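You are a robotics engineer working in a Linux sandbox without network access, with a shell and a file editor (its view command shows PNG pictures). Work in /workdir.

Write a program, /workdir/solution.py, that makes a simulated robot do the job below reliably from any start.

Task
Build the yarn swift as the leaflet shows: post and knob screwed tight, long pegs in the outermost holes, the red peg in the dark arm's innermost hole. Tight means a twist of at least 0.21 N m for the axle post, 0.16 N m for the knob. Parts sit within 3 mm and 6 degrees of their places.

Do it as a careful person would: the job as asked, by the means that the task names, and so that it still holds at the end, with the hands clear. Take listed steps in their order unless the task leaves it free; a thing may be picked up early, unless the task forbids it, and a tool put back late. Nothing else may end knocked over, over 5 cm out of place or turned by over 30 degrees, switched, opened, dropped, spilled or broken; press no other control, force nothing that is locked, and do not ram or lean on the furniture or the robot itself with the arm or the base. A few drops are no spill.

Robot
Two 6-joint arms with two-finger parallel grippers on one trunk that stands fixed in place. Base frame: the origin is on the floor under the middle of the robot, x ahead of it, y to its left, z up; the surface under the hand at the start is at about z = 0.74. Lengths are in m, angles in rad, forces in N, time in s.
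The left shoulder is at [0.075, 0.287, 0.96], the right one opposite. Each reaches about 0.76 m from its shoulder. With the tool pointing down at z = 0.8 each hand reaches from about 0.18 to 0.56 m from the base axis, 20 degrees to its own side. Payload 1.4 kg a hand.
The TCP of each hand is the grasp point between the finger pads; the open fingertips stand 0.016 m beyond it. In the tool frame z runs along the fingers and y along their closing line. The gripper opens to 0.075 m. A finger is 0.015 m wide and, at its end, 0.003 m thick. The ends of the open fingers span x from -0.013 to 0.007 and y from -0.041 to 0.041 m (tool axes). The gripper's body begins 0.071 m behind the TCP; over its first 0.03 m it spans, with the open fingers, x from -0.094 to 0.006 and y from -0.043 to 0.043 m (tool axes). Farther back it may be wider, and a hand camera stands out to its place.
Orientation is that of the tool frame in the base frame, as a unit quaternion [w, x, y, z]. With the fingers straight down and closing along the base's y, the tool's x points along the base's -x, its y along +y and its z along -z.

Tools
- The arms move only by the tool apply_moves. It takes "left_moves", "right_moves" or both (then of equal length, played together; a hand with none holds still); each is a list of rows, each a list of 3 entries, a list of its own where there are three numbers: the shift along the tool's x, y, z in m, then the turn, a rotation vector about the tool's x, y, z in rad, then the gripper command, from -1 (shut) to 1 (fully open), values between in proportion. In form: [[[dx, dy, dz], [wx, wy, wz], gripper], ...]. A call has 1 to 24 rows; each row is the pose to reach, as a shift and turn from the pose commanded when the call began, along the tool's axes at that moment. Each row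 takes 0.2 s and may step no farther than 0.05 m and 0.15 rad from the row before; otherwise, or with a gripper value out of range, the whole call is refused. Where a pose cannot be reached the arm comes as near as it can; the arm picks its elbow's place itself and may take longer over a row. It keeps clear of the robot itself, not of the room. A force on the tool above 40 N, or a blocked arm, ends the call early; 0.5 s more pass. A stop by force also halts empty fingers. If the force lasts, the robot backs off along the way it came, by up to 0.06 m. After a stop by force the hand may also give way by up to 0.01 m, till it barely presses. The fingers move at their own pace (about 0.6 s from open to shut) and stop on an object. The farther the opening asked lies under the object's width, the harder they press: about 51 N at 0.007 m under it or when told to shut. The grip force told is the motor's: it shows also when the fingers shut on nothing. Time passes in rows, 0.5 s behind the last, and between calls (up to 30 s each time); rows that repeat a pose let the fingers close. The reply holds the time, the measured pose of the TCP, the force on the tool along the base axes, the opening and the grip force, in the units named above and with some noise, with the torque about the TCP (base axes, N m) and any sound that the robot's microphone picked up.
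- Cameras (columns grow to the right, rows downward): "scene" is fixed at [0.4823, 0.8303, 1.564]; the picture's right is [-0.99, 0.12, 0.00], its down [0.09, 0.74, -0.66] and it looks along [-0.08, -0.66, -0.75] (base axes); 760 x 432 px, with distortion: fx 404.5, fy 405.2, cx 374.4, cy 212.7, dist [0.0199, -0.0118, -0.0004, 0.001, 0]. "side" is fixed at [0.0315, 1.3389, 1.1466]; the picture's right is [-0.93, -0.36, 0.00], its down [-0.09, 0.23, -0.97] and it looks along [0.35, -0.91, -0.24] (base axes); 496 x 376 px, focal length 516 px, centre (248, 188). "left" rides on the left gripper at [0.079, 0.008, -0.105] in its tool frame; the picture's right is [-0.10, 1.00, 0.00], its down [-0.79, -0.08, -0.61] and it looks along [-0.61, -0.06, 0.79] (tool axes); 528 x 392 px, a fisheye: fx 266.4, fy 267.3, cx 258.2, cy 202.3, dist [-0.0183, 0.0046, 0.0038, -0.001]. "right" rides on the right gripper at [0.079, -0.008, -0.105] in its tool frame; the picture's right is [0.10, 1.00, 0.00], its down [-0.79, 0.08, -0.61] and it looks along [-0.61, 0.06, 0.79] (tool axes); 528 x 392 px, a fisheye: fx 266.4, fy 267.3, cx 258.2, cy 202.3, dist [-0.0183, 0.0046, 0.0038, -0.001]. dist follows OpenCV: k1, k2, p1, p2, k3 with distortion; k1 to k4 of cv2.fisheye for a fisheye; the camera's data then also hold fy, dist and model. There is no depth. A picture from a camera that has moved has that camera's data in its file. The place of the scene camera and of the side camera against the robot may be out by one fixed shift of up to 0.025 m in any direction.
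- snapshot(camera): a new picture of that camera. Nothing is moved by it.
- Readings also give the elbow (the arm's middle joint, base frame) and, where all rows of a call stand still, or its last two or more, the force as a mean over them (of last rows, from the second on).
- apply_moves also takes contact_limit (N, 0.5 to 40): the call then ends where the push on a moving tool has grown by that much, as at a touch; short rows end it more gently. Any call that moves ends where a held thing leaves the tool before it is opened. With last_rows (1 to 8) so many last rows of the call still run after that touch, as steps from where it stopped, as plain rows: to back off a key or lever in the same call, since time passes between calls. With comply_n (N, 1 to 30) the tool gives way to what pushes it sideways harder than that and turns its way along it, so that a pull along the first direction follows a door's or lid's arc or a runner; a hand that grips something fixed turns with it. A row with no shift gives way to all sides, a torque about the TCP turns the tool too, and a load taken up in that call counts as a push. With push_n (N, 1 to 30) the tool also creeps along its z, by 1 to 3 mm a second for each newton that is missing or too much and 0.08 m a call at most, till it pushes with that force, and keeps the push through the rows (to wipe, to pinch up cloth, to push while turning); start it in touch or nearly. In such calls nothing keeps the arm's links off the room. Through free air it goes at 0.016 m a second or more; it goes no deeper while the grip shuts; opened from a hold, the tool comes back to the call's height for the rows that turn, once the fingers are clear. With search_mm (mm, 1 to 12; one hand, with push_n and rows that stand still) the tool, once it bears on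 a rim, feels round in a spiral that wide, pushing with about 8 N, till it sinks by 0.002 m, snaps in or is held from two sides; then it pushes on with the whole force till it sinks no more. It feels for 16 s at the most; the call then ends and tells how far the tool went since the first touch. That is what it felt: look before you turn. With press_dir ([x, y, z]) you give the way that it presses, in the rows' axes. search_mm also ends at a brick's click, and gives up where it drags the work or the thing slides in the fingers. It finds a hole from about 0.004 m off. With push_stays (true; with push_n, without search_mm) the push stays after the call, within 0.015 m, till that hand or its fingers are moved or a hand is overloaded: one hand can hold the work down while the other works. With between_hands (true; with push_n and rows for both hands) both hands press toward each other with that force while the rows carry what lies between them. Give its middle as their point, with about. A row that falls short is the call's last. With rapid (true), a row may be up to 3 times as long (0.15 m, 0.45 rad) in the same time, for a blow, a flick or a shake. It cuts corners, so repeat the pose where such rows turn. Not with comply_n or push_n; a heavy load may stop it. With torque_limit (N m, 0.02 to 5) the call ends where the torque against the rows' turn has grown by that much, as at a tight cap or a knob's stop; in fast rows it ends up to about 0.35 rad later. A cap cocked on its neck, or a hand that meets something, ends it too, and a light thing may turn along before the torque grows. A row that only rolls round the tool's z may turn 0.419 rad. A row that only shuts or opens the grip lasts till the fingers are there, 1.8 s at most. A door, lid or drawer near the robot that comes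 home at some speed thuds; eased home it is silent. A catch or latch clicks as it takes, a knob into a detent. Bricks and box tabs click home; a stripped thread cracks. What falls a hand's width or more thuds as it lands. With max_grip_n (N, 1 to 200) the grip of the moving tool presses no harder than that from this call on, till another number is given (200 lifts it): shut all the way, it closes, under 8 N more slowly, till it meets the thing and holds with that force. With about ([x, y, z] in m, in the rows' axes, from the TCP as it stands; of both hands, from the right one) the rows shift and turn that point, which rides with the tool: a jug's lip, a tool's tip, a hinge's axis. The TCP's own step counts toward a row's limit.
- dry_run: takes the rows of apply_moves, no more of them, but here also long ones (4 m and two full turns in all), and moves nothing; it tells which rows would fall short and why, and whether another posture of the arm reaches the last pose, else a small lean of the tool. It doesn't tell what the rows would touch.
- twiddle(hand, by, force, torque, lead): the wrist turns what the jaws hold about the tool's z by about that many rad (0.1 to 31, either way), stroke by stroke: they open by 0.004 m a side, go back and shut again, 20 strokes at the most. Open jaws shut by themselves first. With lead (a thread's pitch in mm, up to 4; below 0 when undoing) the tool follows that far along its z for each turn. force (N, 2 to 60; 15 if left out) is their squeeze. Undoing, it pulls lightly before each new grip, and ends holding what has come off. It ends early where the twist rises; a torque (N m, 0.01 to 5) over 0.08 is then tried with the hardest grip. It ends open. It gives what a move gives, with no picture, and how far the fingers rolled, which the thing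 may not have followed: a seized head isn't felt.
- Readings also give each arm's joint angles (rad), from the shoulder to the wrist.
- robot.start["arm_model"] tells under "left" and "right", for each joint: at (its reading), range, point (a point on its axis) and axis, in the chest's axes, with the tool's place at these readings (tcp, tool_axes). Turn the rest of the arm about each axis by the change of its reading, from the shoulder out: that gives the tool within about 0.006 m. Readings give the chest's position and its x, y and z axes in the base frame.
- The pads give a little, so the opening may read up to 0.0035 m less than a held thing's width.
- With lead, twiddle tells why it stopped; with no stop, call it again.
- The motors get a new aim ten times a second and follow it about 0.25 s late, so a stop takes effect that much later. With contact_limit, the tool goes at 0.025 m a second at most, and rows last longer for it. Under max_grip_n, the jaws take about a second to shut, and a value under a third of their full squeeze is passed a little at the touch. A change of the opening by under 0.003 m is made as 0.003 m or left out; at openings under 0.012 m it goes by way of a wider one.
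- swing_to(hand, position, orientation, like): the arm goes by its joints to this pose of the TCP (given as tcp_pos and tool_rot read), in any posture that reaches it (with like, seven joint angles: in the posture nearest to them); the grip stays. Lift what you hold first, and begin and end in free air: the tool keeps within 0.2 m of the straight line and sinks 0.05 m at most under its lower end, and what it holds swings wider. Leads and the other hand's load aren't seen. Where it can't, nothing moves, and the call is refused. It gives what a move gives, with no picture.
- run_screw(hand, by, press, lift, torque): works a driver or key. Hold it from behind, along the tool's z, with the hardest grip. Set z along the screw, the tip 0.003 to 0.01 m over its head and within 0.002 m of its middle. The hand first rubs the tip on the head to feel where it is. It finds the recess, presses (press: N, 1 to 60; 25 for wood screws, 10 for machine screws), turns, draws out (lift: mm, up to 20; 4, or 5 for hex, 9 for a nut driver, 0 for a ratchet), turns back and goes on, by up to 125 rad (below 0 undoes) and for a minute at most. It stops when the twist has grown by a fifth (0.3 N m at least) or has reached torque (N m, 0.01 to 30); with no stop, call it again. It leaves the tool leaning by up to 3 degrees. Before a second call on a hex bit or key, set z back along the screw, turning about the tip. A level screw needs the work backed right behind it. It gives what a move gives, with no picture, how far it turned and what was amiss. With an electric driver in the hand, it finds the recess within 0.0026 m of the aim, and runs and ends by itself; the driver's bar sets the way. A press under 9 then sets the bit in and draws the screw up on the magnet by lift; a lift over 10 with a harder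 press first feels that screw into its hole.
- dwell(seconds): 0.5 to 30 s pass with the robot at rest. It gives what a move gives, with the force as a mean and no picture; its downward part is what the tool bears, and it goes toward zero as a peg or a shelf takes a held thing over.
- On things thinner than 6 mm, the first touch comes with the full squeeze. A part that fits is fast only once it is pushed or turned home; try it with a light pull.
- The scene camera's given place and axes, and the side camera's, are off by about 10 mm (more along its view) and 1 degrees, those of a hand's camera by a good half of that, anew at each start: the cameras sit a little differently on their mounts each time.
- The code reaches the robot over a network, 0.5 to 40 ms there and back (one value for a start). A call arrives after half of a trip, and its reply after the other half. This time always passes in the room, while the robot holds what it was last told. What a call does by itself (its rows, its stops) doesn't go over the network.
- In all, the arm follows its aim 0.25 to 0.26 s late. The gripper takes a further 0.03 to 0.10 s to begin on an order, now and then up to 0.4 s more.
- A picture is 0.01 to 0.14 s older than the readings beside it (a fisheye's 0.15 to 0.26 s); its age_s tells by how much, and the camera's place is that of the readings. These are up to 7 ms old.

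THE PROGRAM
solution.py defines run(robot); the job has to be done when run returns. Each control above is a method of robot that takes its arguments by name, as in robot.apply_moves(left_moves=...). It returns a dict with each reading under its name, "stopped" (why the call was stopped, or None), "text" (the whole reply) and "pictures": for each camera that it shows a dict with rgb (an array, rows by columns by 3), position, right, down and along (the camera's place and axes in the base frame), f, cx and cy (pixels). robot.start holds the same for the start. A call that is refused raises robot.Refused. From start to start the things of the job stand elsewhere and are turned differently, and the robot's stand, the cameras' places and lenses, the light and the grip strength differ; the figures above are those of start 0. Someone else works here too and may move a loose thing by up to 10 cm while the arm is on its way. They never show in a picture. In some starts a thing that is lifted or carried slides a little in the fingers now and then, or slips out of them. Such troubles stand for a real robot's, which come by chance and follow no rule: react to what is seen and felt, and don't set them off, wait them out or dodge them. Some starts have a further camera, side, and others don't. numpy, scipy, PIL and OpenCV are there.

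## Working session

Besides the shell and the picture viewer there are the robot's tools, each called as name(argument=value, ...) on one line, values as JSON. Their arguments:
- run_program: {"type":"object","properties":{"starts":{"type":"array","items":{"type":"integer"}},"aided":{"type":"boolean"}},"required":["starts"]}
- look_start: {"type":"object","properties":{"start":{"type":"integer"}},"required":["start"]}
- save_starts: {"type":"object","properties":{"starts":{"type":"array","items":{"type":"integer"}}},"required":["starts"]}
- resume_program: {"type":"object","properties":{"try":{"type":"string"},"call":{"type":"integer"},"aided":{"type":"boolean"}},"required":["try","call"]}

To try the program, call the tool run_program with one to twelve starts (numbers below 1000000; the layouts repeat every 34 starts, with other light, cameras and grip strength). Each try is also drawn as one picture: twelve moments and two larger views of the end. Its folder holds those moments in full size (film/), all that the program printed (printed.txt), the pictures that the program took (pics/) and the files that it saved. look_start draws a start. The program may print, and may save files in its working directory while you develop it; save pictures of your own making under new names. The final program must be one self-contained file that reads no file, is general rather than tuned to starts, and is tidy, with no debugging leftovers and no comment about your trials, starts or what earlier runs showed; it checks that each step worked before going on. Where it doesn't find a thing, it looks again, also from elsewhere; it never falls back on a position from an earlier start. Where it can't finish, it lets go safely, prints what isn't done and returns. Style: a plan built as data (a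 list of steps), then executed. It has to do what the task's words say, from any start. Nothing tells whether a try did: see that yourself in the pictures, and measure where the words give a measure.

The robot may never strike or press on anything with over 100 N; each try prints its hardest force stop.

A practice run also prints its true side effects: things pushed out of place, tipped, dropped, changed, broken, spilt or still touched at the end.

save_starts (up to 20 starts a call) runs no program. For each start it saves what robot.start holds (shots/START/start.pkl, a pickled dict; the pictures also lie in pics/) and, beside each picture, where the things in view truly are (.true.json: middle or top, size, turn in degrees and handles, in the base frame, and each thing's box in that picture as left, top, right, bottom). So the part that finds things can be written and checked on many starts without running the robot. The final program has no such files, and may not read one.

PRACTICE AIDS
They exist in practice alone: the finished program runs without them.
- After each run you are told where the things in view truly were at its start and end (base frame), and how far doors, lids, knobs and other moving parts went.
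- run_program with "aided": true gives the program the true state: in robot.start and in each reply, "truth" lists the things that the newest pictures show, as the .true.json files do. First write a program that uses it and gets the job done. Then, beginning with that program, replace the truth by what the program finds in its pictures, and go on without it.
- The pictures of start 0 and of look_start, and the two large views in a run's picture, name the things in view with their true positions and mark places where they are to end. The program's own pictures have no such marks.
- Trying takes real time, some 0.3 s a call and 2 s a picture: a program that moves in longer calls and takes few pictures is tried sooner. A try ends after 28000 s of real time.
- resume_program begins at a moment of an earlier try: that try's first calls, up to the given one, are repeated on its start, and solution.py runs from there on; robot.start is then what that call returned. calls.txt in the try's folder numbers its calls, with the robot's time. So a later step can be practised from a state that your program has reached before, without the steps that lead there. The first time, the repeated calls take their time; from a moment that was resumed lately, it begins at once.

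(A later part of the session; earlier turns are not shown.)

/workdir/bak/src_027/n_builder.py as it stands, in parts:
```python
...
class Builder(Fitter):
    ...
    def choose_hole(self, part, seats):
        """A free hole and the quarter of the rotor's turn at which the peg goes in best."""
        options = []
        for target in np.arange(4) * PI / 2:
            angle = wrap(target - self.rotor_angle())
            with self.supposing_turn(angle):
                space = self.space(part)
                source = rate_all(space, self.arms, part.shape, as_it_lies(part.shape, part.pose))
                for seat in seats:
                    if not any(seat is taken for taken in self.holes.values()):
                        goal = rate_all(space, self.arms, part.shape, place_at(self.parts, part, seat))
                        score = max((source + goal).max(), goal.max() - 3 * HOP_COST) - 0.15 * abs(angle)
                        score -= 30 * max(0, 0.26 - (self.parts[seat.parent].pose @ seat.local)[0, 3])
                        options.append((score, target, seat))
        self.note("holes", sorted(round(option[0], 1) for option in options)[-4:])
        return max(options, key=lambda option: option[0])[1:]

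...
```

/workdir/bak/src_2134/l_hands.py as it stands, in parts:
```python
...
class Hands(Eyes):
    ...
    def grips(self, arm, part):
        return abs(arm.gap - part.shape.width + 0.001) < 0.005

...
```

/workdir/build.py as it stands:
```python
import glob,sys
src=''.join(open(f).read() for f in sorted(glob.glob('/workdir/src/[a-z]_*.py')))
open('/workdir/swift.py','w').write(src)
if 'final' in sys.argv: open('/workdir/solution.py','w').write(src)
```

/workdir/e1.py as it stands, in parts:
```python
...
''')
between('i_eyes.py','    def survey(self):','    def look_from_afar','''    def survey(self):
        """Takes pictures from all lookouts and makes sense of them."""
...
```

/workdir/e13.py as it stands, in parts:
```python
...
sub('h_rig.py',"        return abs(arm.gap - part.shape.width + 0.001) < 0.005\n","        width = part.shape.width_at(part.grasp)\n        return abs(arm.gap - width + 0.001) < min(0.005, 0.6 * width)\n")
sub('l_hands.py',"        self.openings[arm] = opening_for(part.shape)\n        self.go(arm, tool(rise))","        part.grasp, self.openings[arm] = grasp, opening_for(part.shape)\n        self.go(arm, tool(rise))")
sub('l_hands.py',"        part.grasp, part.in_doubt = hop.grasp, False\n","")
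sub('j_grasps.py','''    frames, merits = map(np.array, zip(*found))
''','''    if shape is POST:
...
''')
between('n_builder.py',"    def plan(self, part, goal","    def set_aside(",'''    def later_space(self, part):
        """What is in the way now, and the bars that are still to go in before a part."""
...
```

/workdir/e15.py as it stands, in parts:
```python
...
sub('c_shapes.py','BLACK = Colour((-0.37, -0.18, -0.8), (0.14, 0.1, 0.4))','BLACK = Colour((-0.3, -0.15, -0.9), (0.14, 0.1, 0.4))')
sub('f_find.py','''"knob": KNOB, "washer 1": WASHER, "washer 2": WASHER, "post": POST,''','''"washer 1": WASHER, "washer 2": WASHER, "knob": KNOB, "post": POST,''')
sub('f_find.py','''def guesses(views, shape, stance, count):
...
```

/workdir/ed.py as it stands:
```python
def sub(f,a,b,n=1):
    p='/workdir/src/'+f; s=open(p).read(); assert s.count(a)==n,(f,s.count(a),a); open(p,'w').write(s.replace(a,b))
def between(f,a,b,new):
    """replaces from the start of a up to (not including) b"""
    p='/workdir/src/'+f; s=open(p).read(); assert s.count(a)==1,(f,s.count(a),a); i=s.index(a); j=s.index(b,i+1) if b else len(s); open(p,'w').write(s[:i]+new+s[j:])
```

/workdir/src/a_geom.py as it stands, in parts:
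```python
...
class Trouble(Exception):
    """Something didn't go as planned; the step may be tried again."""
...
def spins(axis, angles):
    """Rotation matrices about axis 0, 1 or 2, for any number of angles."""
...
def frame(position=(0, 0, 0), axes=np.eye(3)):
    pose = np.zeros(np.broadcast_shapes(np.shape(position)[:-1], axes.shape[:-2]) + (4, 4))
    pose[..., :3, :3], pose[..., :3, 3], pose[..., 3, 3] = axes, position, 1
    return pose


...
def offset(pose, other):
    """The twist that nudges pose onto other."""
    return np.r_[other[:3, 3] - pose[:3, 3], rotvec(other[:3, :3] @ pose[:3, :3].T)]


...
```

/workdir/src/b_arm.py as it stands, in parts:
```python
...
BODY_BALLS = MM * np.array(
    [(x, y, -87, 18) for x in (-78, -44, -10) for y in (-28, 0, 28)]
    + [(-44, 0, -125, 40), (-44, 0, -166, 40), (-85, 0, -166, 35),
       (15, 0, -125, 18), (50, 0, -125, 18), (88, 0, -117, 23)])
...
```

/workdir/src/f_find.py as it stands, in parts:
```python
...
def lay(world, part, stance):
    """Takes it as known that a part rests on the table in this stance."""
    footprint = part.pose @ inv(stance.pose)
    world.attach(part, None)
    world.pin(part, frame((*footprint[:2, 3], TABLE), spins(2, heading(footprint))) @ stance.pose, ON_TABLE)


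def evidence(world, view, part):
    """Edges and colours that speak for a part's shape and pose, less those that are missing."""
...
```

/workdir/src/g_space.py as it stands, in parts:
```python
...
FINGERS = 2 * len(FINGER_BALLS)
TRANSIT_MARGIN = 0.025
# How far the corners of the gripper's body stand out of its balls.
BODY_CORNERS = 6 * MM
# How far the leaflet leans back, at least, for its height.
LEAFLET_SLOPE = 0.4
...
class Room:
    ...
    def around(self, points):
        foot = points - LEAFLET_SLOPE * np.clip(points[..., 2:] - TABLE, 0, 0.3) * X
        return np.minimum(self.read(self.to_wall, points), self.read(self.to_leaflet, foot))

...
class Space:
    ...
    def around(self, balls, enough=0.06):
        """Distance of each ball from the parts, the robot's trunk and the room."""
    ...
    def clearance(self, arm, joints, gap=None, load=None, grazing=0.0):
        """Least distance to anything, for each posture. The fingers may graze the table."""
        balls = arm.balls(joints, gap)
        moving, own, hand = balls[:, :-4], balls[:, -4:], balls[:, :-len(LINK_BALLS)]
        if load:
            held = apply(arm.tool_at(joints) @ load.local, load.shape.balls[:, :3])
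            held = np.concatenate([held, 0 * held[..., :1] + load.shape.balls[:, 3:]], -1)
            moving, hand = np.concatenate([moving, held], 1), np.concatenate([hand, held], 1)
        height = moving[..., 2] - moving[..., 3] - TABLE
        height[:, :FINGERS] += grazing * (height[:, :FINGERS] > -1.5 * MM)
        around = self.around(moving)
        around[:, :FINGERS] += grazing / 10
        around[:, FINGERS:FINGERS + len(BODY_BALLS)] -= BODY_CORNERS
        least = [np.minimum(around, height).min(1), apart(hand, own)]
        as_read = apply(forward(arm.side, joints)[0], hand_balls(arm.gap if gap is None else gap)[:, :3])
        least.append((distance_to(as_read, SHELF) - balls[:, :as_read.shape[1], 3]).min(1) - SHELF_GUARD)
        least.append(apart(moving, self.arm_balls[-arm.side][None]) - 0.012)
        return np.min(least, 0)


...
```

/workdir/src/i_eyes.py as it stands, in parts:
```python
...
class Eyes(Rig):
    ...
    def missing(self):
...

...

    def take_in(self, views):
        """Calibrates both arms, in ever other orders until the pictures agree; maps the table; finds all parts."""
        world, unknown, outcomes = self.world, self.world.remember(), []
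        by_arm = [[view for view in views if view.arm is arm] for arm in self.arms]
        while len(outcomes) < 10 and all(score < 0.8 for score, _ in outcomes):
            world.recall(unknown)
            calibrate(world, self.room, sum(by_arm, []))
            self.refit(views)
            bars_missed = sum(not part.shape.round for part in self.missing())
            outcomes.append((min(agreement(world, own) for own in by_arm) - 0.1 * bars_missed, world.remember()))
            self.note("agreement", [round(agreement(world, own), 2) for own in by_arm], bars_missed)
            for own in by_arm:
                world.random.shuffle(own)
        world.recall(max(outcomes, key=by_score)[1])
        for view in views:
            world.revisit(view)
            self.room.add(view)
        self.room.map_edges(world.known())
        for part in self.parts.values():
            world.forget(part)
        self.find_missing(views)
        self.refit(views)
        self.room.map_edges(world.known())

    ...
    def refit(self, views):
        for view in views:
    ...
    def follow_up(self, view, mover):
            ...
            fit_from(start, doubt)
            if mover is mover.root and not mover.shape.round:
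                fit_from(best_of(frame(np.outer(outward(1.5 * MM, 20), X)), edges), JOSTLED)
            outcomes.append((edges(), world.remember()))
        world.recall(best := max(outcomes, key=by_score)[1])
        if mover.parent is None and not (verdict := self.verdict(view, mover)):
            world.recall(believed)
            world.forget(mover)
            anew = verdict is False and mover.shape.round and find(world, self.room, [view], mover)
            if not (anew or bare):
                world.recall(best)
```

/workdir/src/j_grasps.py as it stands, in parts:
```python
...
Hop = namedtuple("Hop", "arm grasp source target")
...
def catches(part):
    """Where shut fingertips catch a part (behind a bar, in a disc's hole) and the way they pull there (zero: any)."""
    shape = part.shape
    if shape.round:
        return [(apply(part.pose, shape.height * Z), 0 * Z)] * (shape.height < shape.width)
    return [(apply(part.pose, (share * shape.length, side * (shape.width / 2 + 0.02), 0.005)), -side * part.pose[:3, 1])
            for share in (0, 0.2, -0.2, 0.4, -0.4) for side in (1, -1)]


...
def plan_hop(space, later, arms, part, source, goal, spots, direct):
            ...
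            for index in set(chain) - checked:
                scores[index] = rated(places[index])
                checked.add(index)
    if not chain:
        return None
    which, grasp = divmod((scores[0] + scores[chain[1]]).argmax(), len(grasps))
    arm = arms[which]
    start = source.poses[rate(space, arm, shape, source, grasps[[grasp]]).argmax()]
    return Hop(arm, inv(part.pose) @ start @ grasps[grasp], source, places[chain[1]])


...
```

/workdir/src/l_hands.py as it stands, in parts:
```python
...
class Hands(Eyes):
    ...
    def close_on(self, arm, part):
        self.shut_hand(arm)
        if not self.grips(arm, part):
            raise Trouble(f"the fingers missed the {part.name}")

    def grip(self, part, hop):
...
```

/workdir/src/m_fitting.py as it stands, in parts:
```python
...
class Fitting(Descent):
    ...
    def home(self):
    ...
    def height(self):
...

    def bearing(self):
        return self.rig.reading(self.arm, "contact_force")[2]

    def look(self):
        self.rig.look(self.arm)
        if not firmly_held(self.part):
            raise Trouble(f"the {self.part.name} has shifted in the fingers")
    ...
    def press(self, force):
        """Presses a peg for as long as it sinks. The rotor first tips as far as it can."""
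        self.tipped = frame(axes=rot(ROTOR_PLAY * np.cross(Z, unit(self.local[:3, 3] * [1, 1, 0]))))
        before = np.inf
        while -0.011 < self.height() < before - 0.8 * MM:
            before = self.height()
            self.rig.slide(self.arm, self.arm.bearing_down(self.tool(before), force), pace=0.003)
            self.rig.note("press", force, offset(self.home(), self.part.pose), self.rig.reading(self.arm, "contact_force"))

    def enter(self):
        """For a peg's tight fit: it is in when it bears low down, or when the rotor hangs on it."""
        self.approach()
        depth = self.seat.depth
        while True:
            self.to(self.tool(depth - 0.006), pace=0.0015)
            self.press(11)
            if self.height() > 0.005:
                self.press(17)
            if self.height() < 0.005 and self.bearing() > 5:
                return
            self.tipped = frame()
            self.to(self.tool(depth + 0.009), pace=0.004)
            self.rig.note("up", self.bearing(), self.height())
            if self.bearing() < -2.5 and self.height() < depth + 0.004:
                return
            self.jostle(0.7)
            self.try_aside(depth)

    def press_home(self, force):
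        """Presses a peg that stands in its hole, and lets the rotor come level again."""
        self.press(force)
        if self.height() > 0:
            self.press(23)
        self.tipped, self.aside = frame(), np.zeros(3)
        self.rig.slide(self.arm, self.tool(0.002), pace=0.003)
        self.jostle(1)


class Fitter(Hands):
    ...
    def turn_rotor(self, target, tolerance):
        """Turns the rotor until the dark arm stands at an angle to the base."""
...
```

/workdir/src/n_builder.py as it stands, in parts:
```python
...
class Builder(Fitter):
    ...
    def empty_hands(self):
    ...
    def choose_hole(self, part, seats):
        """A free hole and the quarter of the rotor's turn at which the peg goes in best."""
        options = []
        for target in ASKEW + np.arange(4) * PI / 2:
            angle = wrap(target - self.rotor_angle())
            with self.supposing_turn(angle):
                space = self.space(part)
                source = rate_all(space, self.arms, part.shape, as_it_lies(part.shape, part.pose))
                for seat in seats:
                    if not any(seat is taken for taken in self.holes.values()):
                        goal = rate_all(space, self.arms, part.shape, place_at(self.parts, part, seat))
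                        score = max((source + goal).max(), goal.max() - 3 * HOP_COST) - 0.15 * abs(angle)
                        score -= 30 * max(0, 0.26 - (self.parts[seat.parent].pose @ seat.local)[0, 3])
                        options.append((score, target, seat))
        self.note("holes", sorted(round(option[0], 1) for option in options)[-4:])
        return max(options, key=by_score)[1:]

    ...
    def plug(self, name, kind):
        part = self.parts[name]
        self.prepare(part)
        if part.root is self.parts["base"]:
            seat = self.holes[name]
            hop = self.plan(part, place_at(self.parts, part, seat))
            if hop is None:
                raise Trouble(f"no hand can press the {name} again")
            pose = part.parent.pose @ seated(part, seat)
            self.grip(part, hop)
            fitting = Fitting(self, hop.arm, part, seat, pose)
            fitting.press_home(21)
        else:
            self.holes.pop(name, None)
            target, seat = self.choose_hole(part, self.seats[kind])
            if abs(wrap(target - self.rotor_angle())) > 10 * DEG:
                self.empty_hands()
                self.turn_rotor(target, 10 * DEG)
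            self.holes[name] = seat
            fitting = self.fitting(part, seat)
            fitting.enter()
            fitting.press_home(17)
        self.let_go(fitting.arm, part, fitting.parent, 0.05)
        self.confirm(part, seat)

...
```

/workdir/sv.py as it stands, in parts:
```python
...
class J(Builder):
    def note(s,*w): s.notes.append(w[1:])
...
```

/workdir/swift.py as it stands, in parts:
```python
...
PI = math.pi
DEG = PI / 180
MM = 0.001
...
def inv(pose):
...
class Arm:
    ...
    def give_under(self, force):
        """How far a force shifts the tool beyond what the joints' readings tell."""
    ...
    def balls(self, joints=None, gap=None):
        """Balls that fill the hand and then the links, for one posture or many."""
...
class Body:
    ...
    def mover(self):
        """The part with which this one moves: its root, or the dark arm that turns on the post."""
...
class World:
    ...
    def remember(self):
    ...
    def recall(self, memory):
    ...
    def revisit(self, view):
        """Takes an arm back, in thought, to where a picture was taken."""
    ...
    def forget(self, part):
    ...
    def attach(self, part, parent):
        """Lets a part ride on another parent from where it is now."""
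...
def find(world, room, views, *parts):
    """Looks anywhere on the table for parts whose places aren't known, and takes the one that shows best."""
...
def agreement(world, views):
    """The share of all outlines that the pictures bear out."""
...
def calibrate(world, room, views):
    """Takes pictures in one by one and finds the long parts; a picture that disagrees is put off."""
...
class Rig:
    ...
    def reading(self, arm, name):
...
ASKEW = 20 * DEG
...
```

```bash
cd /workdir; export OMP_NUM_THREADS=1; cat > e16.py <<'E'
from ed import *
between('i_eyes.py','    def take_in(self, views):','        for view in views:\n            world.revisit(view)\n            self.room.add','''    def take_in(self, views):
        """Calibrates both arms, in ever other orders until the pictures agree; maps the table; finds all parts."""
        world, unknown = self.world, self.world.remember()
        by_arm = [[view for view in views if view.arm is arm] for arm in self.arms]
        for attempt in range(12):
            calibrate(world, self.room, sum(by_arm, []))
            self.refit(views)
            by_arm.sort(key=lambda own: -agreement(world, own))
            bars_missed = sum(not part.shape.round for part in self.missing())
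            self.note("agreement", [round(agreement(world, own), 2) for own in by_arm], bars_missed)
            if agreement(world, by_arm[1]) - 0.05 * bars_missed > 0.8 - 0.005 * attempt:
                break
            world.recall(unknown)
            for own in by_arm:
                world.random.shuffle(own)
        else:
            raise Trouble("the pictures don't agree")
''')
sub('i_eyes.py','''            anew = verdict is False and mover.shape.round and find(world, self.room, [view], mover)
            if not (anew or bare):
                world.recall(best)''','''            if verdict is False and mover.shape.round:
                find(world, self.room, [view], mover)
            elif not bare:
                world.recall(best)''')
sub('l_hands.py','''        if not self.grips(arm, part):
            raise Trouble(f"the fingers missed''','''        if not self.grips(arm, part):
            self.world.forget(part)
            raise Trouble(f"the fingers missed''')
sub('n_builder.py','for target in ASKEW + np.arange(4) * PI / 2:','for target in np.arange(4) * PI / 2:')
sub('n_builder.py','"""A free hole and the quarter of the rotor\'s turn at which the peg goes in best."""','"""A free hole and the rotor\'s best angle. The arms stand over the feet, or the push would tip the swift."""')
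sub('n_builder.py','''> 10 * DEG:
                self.empty_hands()
                self.turn_rotor(target, 10 * DEG)''','''> 7 * DEG:
                self.empty_hands()
                self.turn_rotor(target, 7 * DEG)''')
sub('m_fitting.py','''    def bearing(self):
        return self.rig.reading(self.arm, "contact_force")[2]
''','''    def bearing(self):
        return self.rig.reading(self.arm, "contact_force")[2]

    def height_under_load(self):
        return self.height() + self.arm.give_under(self.rig.reading(self.arm, "contact_force"))[2]
''')
sub('m_fitting.py','while -0.011 < self.height() < before - 0.8 * MM:','while self.height() < before - 0.8 * MM and self.height_under_load() > -0.006:')
sub('m_fitting.py','''            if self.height() > 0.005:
                self.press(17)
            if self.height() < 0.005 and self.bearing() > 5:''','''            if self.height_under_load() > 0.008:
                self.press(17)
            if self.height_under_load() < 0.008 and self.bearing() > 5:''')
sub('m_fitting.py','''        if self.height() > 0:
            self.press(23)''','''        if self.height_under_load() > 0.0055:
            self.press(23)''')
sub('m_fitting.py','''self.rig.note("press", force, offset(self.home(), self.part.pose), self.rig.reading(self.arm, "contact_force"))''','''self.rig.note("press", force, offset(self.home(), self.part.pose), self.rig.reading(self.arm, "contact_force"), 1000 * self.height_under_load())''')
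sub('j_grasps.py','''    return Hop(arm, inv(part.pose) @ start''','''    if shape.round:
        # Its spin doesn't show, so it may be taken to be the one that suits the grasp.
        part.state = part.state @ inv(part.pose) @ start
    return Hop(arm, inv(part.pose) @ start''')
E
python3 e16.py && python3 build.py && timeout 570 python3 sv.py 032_start15 032_start15:1 032_start15:2 032_start15:3 032_start5 032_start5:1 032_start5:2 027_start5 032_start13:1 032_start13:2 032_start12:1 032_start43:1
```

```text
032_start15:1 19s [([0.92, 0.86], 1)] final [0.88, 0.91] 12 []
032_start15 51s [([0.88, 0.26], 1), ([0.94, 0.3], 2), ([0.92, 0.86], 1)] final [0.88, 0.9] 7 []
032_start15:2 42s [([0.94, 0.85], 1), ([0.9, 0.88], 0)] final [0.88, 0.9] 11 []
032_start15:3 37s [([0.92, 0.24], 1), ([0.9, 0.88], 0)] final [0.88, 0.9] 17 []
032_start5:1 40s [([0.65, 0.3], 1), ([0.97, 0.89], 0)] final [0.96, 0.9] 5 []
032_start5 71s [([0.36, 0.37], 1), ([0.89, 0.32], 0), ([0.97, 0.21], 0), ([0.97, 0.89], 0)] final [0.96, 0.9] 4 []
032_start5:2 20s [([0.97, 0.9], 0)] final [0.97, 0.9] 4 []
027_start5 33s [([0.58, 0.37], 2), ([0.96, 0.87], 0)] final [0.96, 0.88] 4 []
032_start13:1 21s [([0.95, 0.87], 0)] final [0.95, 0.87] 11 []
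032_start13:2 23s [([0.83, 0.81], 0)] final [0.94, 0.87] 17 []
032_start12:1 23s [([0.88, 0.85], 0)] final [0.89, 0.88] 15 ['no light arm']
032_start43:1 18s [([0.96, 0.91], 0)] final [0.96, 0.91] 15 []
```

```bash
cd /workdir; export OMP_NUM_THREADS=1; timeout 575 python3 fake.py 2>&1 | cut -c1-190
```

```text
0 12s site [0.4  0.15] 105 hops 5 aside 0 drag 0 sweeps 0 span [] holes [] [] FAIL screw the axle post tight: no hand can take the post there
1 17s site [0.39 0.15] -150 hops 16 aside 0 drag 0 sweeps 3 span [3.9, 3.9] holes [-0.3, -0.4, -0.4, -0.4, -0.3] [] ok
3 22s site [0.41 0.19] -60 hops 17 aside 0 drag 0 sweeps 5 span [3.9, 3.9] holes [-0.4, -0.3, -0.5, -0.5, -0.8] [] ok
2 27s site [0.4  0.12] 15 hops 16 aside 0 drag 0 sweeps 5 span [3.9, 3.9] holes [-0.2, -0.4, -0.4, -0.4, -0.6] [] ok
4 21s site [0.41 0.15] -15 hops 17 aside 0 drag 0 sweeps 5 span [3.9, 3.9] holes [-0.1, -0.3, -0.3, -0.4, -0.3] [] ok
5 23s site [0.4  0.16] -165 hops 18 aside 0 drag 0 sweeps 5 span [3.9, 3.9] holes [-0.2, -0.4, -0.4, -0.4, -0.5] [] ok
6 8s site [0.4  0.14] 15 hops 0 aside 0 drag 1 sweeps 0 span [] holes [] [] FAIL bring all parts within reach: no free way for the left arm
8 10s site [0.4  0.17] 0 hops 5 aside 0 drag 0 sweeps 0 span [] holes [] [] FAIL screw the axle post tight: no hand can take the post there
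7 29s site [0.39 0.1 ] -131 hops 17 aside 0 drag 0 sweeps 3 span [3.9, 3.9] holes [-0.1, -0.2, -0.2, -0.3, -0.2] [] ok
9 26s site [0.4  0.19] -180 hops 18 aside 0 drag 3 sweeps 3 span [3.9, 3.9] holes [-0.1, -0.1, -0.3, -0.4, -6.1] [] ok
10 15s site [0.41 0.17] -135 hops 15 aside 0 drag 0 sweeps 5 span [3.9, 3.9] holes [-0.1, -0.3, -0.3, -0.3, -0.6] [] ok
11 25s site [0.4  0.17] 0 hops 18 aside 0 drag 0 sweeps 5 span [3.9, 3.9] holes [-0.1, -0.3, -0.3, -0.3, -0.5] [] ok
12 22s site [0.41 0.16] -95 hops 16 aside 0 drag 0 sweeps 5 span [3.9, 3.9] holes [-0.1, -0.3, -0.3, -0.3, -0.3] [] ok
13 18s site [0.4  0.16] -165 hops 16 aside 0 drag 0 sweeps 5 span [3.9, 3.9] holes [-0.2, -0.4, -0.4, -0.5, -0.6] [] ok
14 28s site [0.39 0.38] -165 hops 18 aside 0 drag 1 sweeps 3 span [3.9, 3.9] holes [-0.2, -0.2, -0.3, -0.5, -0.4] [] ok
16 42s site [0.39 0.14] 30 hops 19 aside 1 drag 2 sweeps 5 span [3.9, 3.9] holes [-0.1, -0.3, -0.3, -0.3, -0.1] [('LIMIT', np.float64(-0.08), 'go_to', 'go')] ok
15 61s site [0.41 0.17] 147 hops 18 aside 0 drag 1 sweeps 7 span [3.9, 3.9] holes [-0.1, -0.2, -0.2, -0.3, -0.7] [] ok
17 21s site [0.39 0.16] 15 hops 16 aside 0 drag 0 sweeps 3 span [3.9, 3.9] holes [-0.2, -0.1, -0.3, -0.4, -0.2] [] ok
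19 21s site [0.39 0.16] -150 hops 16 aside 0 drag 0 sweeps 3 span [3.9, 3.9] holes [-0.4, -0.3, -0.5, -0.4, -0.4] [] ok
18 37s site [0.39 0.14] -149 hops 12 aside 0 drag 0 sweeps 0 span [3.1] holes [] [] FAIL screw the knob tight: no free way for the right arm
20 18s site [0.39 0.18] 30 hops 17 aside 0 drag 0 sweeps 3 span [3.9, 3.9] holes [-0.3, -0.3, -0.5, -0.6, -0.4] [] ok
21 25s site [0.4  0.13] -135 hops 19 aside 0 drag 1 sweeps 5 span [3.9, 3.9] holes [-0.1, -0.2, -0.3, -0.5, -0.7] [] ok
22 20s site [0.4  0.19] 45 hops 15 aside 0 drag 0 sweeps 5 span [3.9, 3.9] holes [-0.1, -0.3, -0.3, -0.3, -0.3] [] ok
23 26s site [0.39 0.15] -165 hops 18 aside 0 drag 0 sweeps 5 span [3.9, 3.9] holes [-0.2, -0.4, -0.4, -0.4, -0.5] [] ok
24 29s site [0.4  0.16] -146 hops 18 aside 0 drag 2 sweeps 3 span [3.9, 3.9] holes [-0.2, -0.1, -0.4, -0.5, -0.2] [] ok
25 19s site [0.4  0.14] 105 hops 16 aside 0 drag 0 sweeps 5 span [3.9, 3.9] holes [-0.2, -0.4, -0.4, -0.5, -0.5] [] ok
26 17s site [0.41 0.17] -90 hops 15 aside 0 drag 0 sweeps 5 span [3.9, 3.9] holes [-0.1, -0.3, -0.3, -0.3, -0.5] [] ok
27 22s site [0.42 0.18] 105 hops 18 aside 0 drag 1 sweeps 3 span [3.9, 3.9] holes [-0.1, -0.0, -0.1, -0.4, -0.2] [] ok
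28 25s site [0.4  0.15] 15 hops 18 aside 0 drag 1 sweeps 5 span [3.9, 3.9] holes [-0.2, -0.4, -0.4, -0.4, -0.4] [] ok
29 26s site [0.39 0.17] 15 hops 18 aside 0 drag 0 sweeps 3 span [3.9, 3.9] holes [-0.2, -0.1, -0.3, -0.4, -0.2] [] ok
30 30s site [0.39 0.13] -135 hops 18 aside 0 drag 1 sweeps 3 span [3.9, 3.9] holes [-0.1, -0.3, -0.3, -0.3, -0.2] [] ok
31 22s site [0.4 0.2] -165 hops 18 aside 0 drag 0 sweeps 3 span [3.9, 3.9] holes [-0.2, -0.3, -0.6, -0.6, -0.2] [] ok
32 16s site [0.4  0.17] -165 hops 16 aside 0 drag 0 sweeps 5 span [3.9, 3.9] holes [-0.2, -0.4, -0.4, -0.4, -0.9] [] ok
33 37s site [0.39 0.16] -146 hops 19 aside 0 drag 0 sweeps 3 span [3.9, 3.9] holes [-0.4, -0.3, -0.5, -0.6, -0.4] [] ok
```

```bash
cd /workdir; export OMP_NUM_THREADS=1; sed -n 1,75p src/b_arm.py; python3 fake.py 0 2>&1 | tail -15 | cut -c1-200 & python3 fake.py 18 2>&1 | tail -25 | cut -c1-200 > /tmp/o18; wait; cat /tmp/o18
```

```text
# ---------------------------------------------------------------- the robot's build

SIDES = {"left": 1, "right": -1}
UPPER_ARM, FOREARM, CRANK = 0.264, math.hypot(0.245, 0.06), math.atan2(0.06, 0.245)
WRIST_DROP = 0.074
WRIST_TO_TCP = np.array([0.044, 0, 0.1663])
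LOWEST = np.array([-2.583, -1.536, 0.035, -1.536, 0.035, -2.059])
HIGHEST = np.array([3.019, 2.059, 3.054, 1.536, 3.107, 2.059])
JOINT_STIFFNESS = np.array([80, 75, 70, 9, 9, 9])
FULL_GAP = 0.075
SHELF = np.array([-0.04, 0, 0.8275, 0.2, 0.45, 0.0275, 0])
MAST = np.array([-0.05, 0, 1.3, 0.11, 0.11, 0.6, 0])
MOUNTS = {
    1: frame((0.0793, 0.008, -0.105), rot([-0.4964, -0.5476, 1.6013])),
    -1: frame((0.0793, -0.008, -0.105), rot([-0.5335, -0.4841, 1.4150])),
}
# Outline of the two fingers as a hand's camera sees it: x, distance behind the pad, z.
FINGER_OUTLINES = MM * np.array([
    [[-79.9, 4.17, -68.2], [-17.5, -0.13, 0.33], [-4.33, -0.23, 14.64], [7.66, 0.87, 16.46],
     [6.54, 7.13, -12.78], [6.47, 24.38, -53.98], [6.1, 25.15, -62.8]],
    [[-65.8, 3.33, -52.4], [-12.8, -0.1, 6.02], [1.98, -0.08, 16.02], [6.48, 2.2, 16.09],
     [6.18, 7.61, -12.46], [5.66, 23.65, -50.02], [4.05, 24.89, -67.3]]])
# Balls that fill a finger (y counts from its pad) and the rest of a hand: x, y, z, radius.
FINGER_BALLS = MM * np.array(
    [(x, y, z, r) for xs, y, z, r in [
        ((-2, 4), 1.5, 13.5, 3), ((-10, 2), 2.5, 4, 4), ((-20, -9, 2), 3, -8, 5),
        ((-34, -17, -1), 6, -25, 7), ((-48, -26, -4), 10, -42, 10),
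        ((-63, -35, -7), 13, -60, 13)] for x in xs])
BODY_BALLS = MM * np.array(
    [(x, y, -87, 18) for x in (-78, -44, -10) for y in (-28, 0, 28)]
    + [(-44, 0, -125, 40), (-44, 0, -166, 40), (-85, 0, -166, 35),
       (15, 0, -125, 18), (50, 0, -125, 18), (88, 0, -117, 23)])
# Balls along the links: from which joint, how far toward the next, radius.
LINK_BALLS = [(3, 0, 0.045), (2, 0.75, 0.04), (2, 0.5, 0.045), (2, 0.25, 0.05), (2, 0, 0.05),
              (1, 0.7, 0.045), (1, 0.35, 0.045), (1, 0, 0.055), (0, 0, 0.055)]
# Masses of the links, placed in the same way.
LINK_MASSES = [(1, 0.49, 1.2), (2, 0.49, 1.0), (3, 0.3, 0.45), (4, 0, 0.4)]


def forward(side, joints):
    """Tool frames, and points and directions of the six joints' axes, for joint angles."""
    slew, shoulder, elbow, pitch, yaw, roll = np.moveaxis(joints, -1, 0)
    plane = spins(2, -side * slew)
    out = plane[..., 0]

    def link(length, angle):
        return length * (np.sin(angle)[..., None] * out + np.cos(angle)[..., None] * Z)

    slope = shoulder + elbow + pitch - PI
    root = np.array([0.06, 0.3 * side, 0.96]) + 0 * out
    points = [root - 0.06 * Z, root + 0.02 * out]
    points.append(points[-1] + link(UPPER_ARM, shoulder))
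    points.append(points[-1] + link(FOREARM, shoulder + elbow - CRANK))
    points += [points[-1] - link(WRIST_DROP, slope)] * 2
    pitched = plane @ spins(1, slope)
    yawed = pitched @ spins(0, side * (yaw - PI / 2))
    axes = yawed @ spins(2, side * roll) @ DOWN
    ways = [-side * plane[..., 2]] + [plane[..., 1]] * 3
    ways += [side * pitched[..., 0], side * yawed[..., 2]]
    return (frame(points[-1] + axes @ WRIST_TO_TCP, axes),
            np.stack(points, -2), np.stack(ways, -2))


def backward(side, tools):
    """Joint angles for tool frames, and the cosine of the elbow's bend (over 1: too far)."""
    wrist = apply(tools, -WRIST_TO_TCP) - [0.06, 0.3 * side, 0.96]
    bearing = np.arctan2(wrist[..., 1], wrist[..., 0])
    axes = spins(2, -bearing) @ tools[..., :3, :3]
    yaw = np.arcsin(np.clip(axes[..., 1, 2], -1, 1))
    slope = np.arctan2(-axes[..., 0, 2], -axes[..., 2, 2])
    out = norm(wrist[..., :2]) - 0.02 + WRIST_DROP * np.sin(slope)
    up = wrist[..., 2] + WRIST_DROP * np.cos(slope)
    stretch = (out ** 2 + up ** 2 - UPPER_ARM ** 2 - FOREARM ** 2) / (2 * UPPER_ARM * FOREARM)
    try: getattr(j,step.action)(*step.arguments)
         ~~~~~~~~~~~~~~~~~~~~~~^^^^^^^^^^^^^^^^^
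  File "/workdir/swift.py", line 2555, in screw
    arm = self.bring(part, place_at(self.parts, part, seat))
  File "/workdir/swift.py", line 2476, in bring
    hop = self.take_up(part, goal)
  File "/workdir/swift.py", line 2466, in take_up
    raise Trouble(f"no hand can take the {part.name} there")
swift.Trouble: no hand can take the post there
hop washer 2 left [-0.004  0.     0.019] 2.6179938779914944 [0.28 0.56 0.74]
hop knob left [-0.003  0.     0.018] 3.141592653589793 [0.28 0.64 0.74]
hop base left [ 0.004 -0.     0.019] 3.1415926325163688 [0.395 0.155 0.74 ]
hop foot left [-0.056  0.     0.019] 3.1415926325163688 [0.395 0.155 0.74 ]
hop post right [0.006 0.    0.029] 1.8325957145940461 [ 0.359 -0.181  0.755]
0 13s site [0.4  0.15] 105 hops 5 aside 0 drag 0 sweeps 0 span [] holes [] [] FAIL screw the axle post tight: no hand can take the post there
    ~~~~~~~~~~~~~^^^^^^^^^^^^^^^^^^^^^^^^^^^
  File "/workdir/swift.py", line 1995, in put_down
    self.go(arm, shifted(pose, place.rise * Z) @ inv(part.local))
    ~~~~~~~^^^^^^^^^^^^^^^^^^^^^^^^^^^^^^^^^^^^^^^^^^^^^^^^^^^^^^
  File "/workdir/swift.py", line 1351, in go
    self.go_to(arm, np.clip(arm.joints_for(tool)[0], LOWEST + 0.01, HIGHEST - 0.01))
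    ~~~~~~~~~~^^^^^^^^^^^^^^^^^^^^^^^^^^^^^^^^^^^^^^^^^^^^^^^^^^^^^^^^^^^^^^^^^^^^^^
  File "/workdir/swift.py", line 1347, in go_to
    path = find_path(space, arm, joints, gap, load, self.world.random)
  File "/workdir/swift.py", line 1262, in find_path
    raise Trouble(f"no free way for the {arm.name} arm")
swift.Trouble: no free way for the right arm
hop base left [ 0.003 -0.     0.02 ] 2.879793265790643 [0.395 0.14  0.74 ]
hop foot right [-0.039  0.     0.02 ] 2.6179938779914944 [0.395 0.141 0.74 ]
hop post left [0.006 0.    0.027] 1.5707963267948968 [ 0.264 -0.096  0.755]
hop post left [ 0.012 -0.     0.091] 2.0943951023931944 [0.28 0.56 0.74]
hop post left [-0.     0.     0.033] 3.14159255035152 [0.395 0.141 0.764]
hop washer 1 right [ 0.002 -0.     0.018] 2.879793265790644 [ 0.315 -0.12   0.74 ]
hop washer 1 left [-0.     0.     0.017] 3.1415926237874707 [0.386 0.135 0.809]
hop dark arm left [-0.003  0.     0.019] 2.879793265790644 [0.386 0.135 0.817]
hop light arm left [-0.032  0.     0.019] 3.141592653589793 [0.386 0.135 0.817]
hop washer 2 right [0.002 0.    0.018] 2.879793265790642 [ 0.315 -0.12   0.74 ]
hop washer 2 left [-0.    -0.     0.017] 3.1415926064681843 [0.386 0.135 0.837]
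hop knob right [-0.01   0.     0.017] 2.6179938779914944 [ 0.315 -0.12   0.74 ]
18 38s site [0.39 0.14] -149 hops 12 aside 0 drag 0 sweeps 0 span [3.1] holes [] [] FAIL screw the knob tight: no free way for the right arm
```

```bash
cd /workdir; export OMP_NUM_THREADS=1; sed -i 's/^BODY_CORNERS = 6/BODY_CORNERS = 0/' src/g_space.py; python3 build.py; timeout 575 python3 fake.py 0 8 6 18 9 16 2>&1 | cut -c1-190
```

```text
8 12s site [0.4  0.17] 0 hops 5 aside 0 drag 0 sweeps 0 span [] holes [] [] FAIL screw the axle post tight: no hand can take the post there
0 13s site [0.4  0.15] 105 hops 5 aside 0 drag 0 sweeps 0 span [] holes [] [] FAIL screw the axle post tight: no hand can take the post there
6 20s site [0.39 0.14] -165 hops 17 aside 0 drag 1 sweeps 3 span [3.9, 3.9] holes [-0.2, -0.3, -0.4, -0.4, -0.3] [] ok
18 40s site [0.39 0.14] -149 hops 18 aside 0 drag 0 sweeps 3 span [3.1, 3.9] holes [-0.6, -0.4, -0.4, -0.5, -0.3] [] ok
9 28s site [0.4  0.19] -180 hops 18 aside 0 drag 3 sweeps 3 span [3.9, 3.9] holes [-0.1, -0.1, -0.3, -0.4, -6.1] [] ok
16 42s site [0.39 0.14] 30 hops 19 aside 1 drag 2 sweeps 5 span [3.9, 3.9] holes [-0.1, -0.3, -0.3, -0.3, -0.1] [('LIMIT', np.float64(-0.08), 'go_to', 'go')] ok
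```

```bash
cd /workdir; export OMP_NUM_THREADS=1; cat > e17.py <<'E'
from ed import *
sub('f_find.py','''    footprint = part.pose @ inv(stance.pose)
    world.attach(part, None)
''','''    world.attach(part, None)
    if part.shape.round and stance.length:
        part.state = part.state @ frame(axes=spins(2, math.atan2(-part.state[2, 1], -part.state[2, 0])))
    footprint = part.pose @ inv(stance.pose)
''')
sub('g_space.py','''# How far the corners of the gripper's body stand out of its balls.
BODY_CORNERS = 0 * MM
''','')
sub('g_space.py','''        around[:, FINGERS:FINGERS + len(BODY_BALLS)] -= BODY_CORNERS
''','')
sub('b_arm.py','''    [(x, y, -87, 18) for x in (-78, -44, -10) for y in (-28, 0, 28)]
''','''    [(x, y, -87, 18) for x in (-78, -44, -10) for y in (-28, 0, 28)]
    + [(x, y, -79, 13) for x in (-85, -60, -28, -3) for y in (-35, -13, 13, 35)]
''')
E
python3 e17.py; python3 build.py; timeout 575 python3 fake.py 2>&1 | cut -c1-190 | awk '{ if ($0 !~ /\[\] ok$/) print; else printf "%s:%s/%s/%s ", $1,$2,$(NF-16),$(NF-2) }'
```

```text
1:21s/aside/-0.4] 0:31s/aside/-0.6] 2:33s/aside/-0.6] 3:24s/aside/-0.8] 4:24s/aside/-0.3] 5:26s/aside/-0.5] 6:22s/aside/-0.3] 7:33s/aside/-0.8] 8:25s/aside/-0.7] 10:18s/aside/-0.6] 9:30s/aside/-6.1] 12:25s/aside/-0.3] 11:28s/aside/-0.5] 13:18s/aside/-0.6] 14:21s/aside/-0.4] 15:24s/aside/-0.5] 16:26s/aside/-0.4] 17:21s/aside/-0.2] 18:31s/aside/-0.5] 19:22s/aside/-0.4] 20:19s/aside/-0.4] 21:26s/aside/-0.7] 22:21s/aside/-0.3] 23:27s/aside/-0.5] 24:28s/aside/-0.2] 25:19s/aside/-0.5] 26:28s/aside/-0.5] 27:25s/aside/-0.2] 28:26s/aside/-0.4] 29:25s/aside/-0.2] 30:26s/aside/-0.2] 31:23s/aside/-0.2] 32:18s/aside/-0.9] 33:21s/aside/-0.5] 
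```

```bash
cd /workdir; cp -r src bak/src_033; cat solution.py
```

```text
import sys; sys.path.insert(0,'/workdir')
from x import go
def run(robot): go(robot)
```

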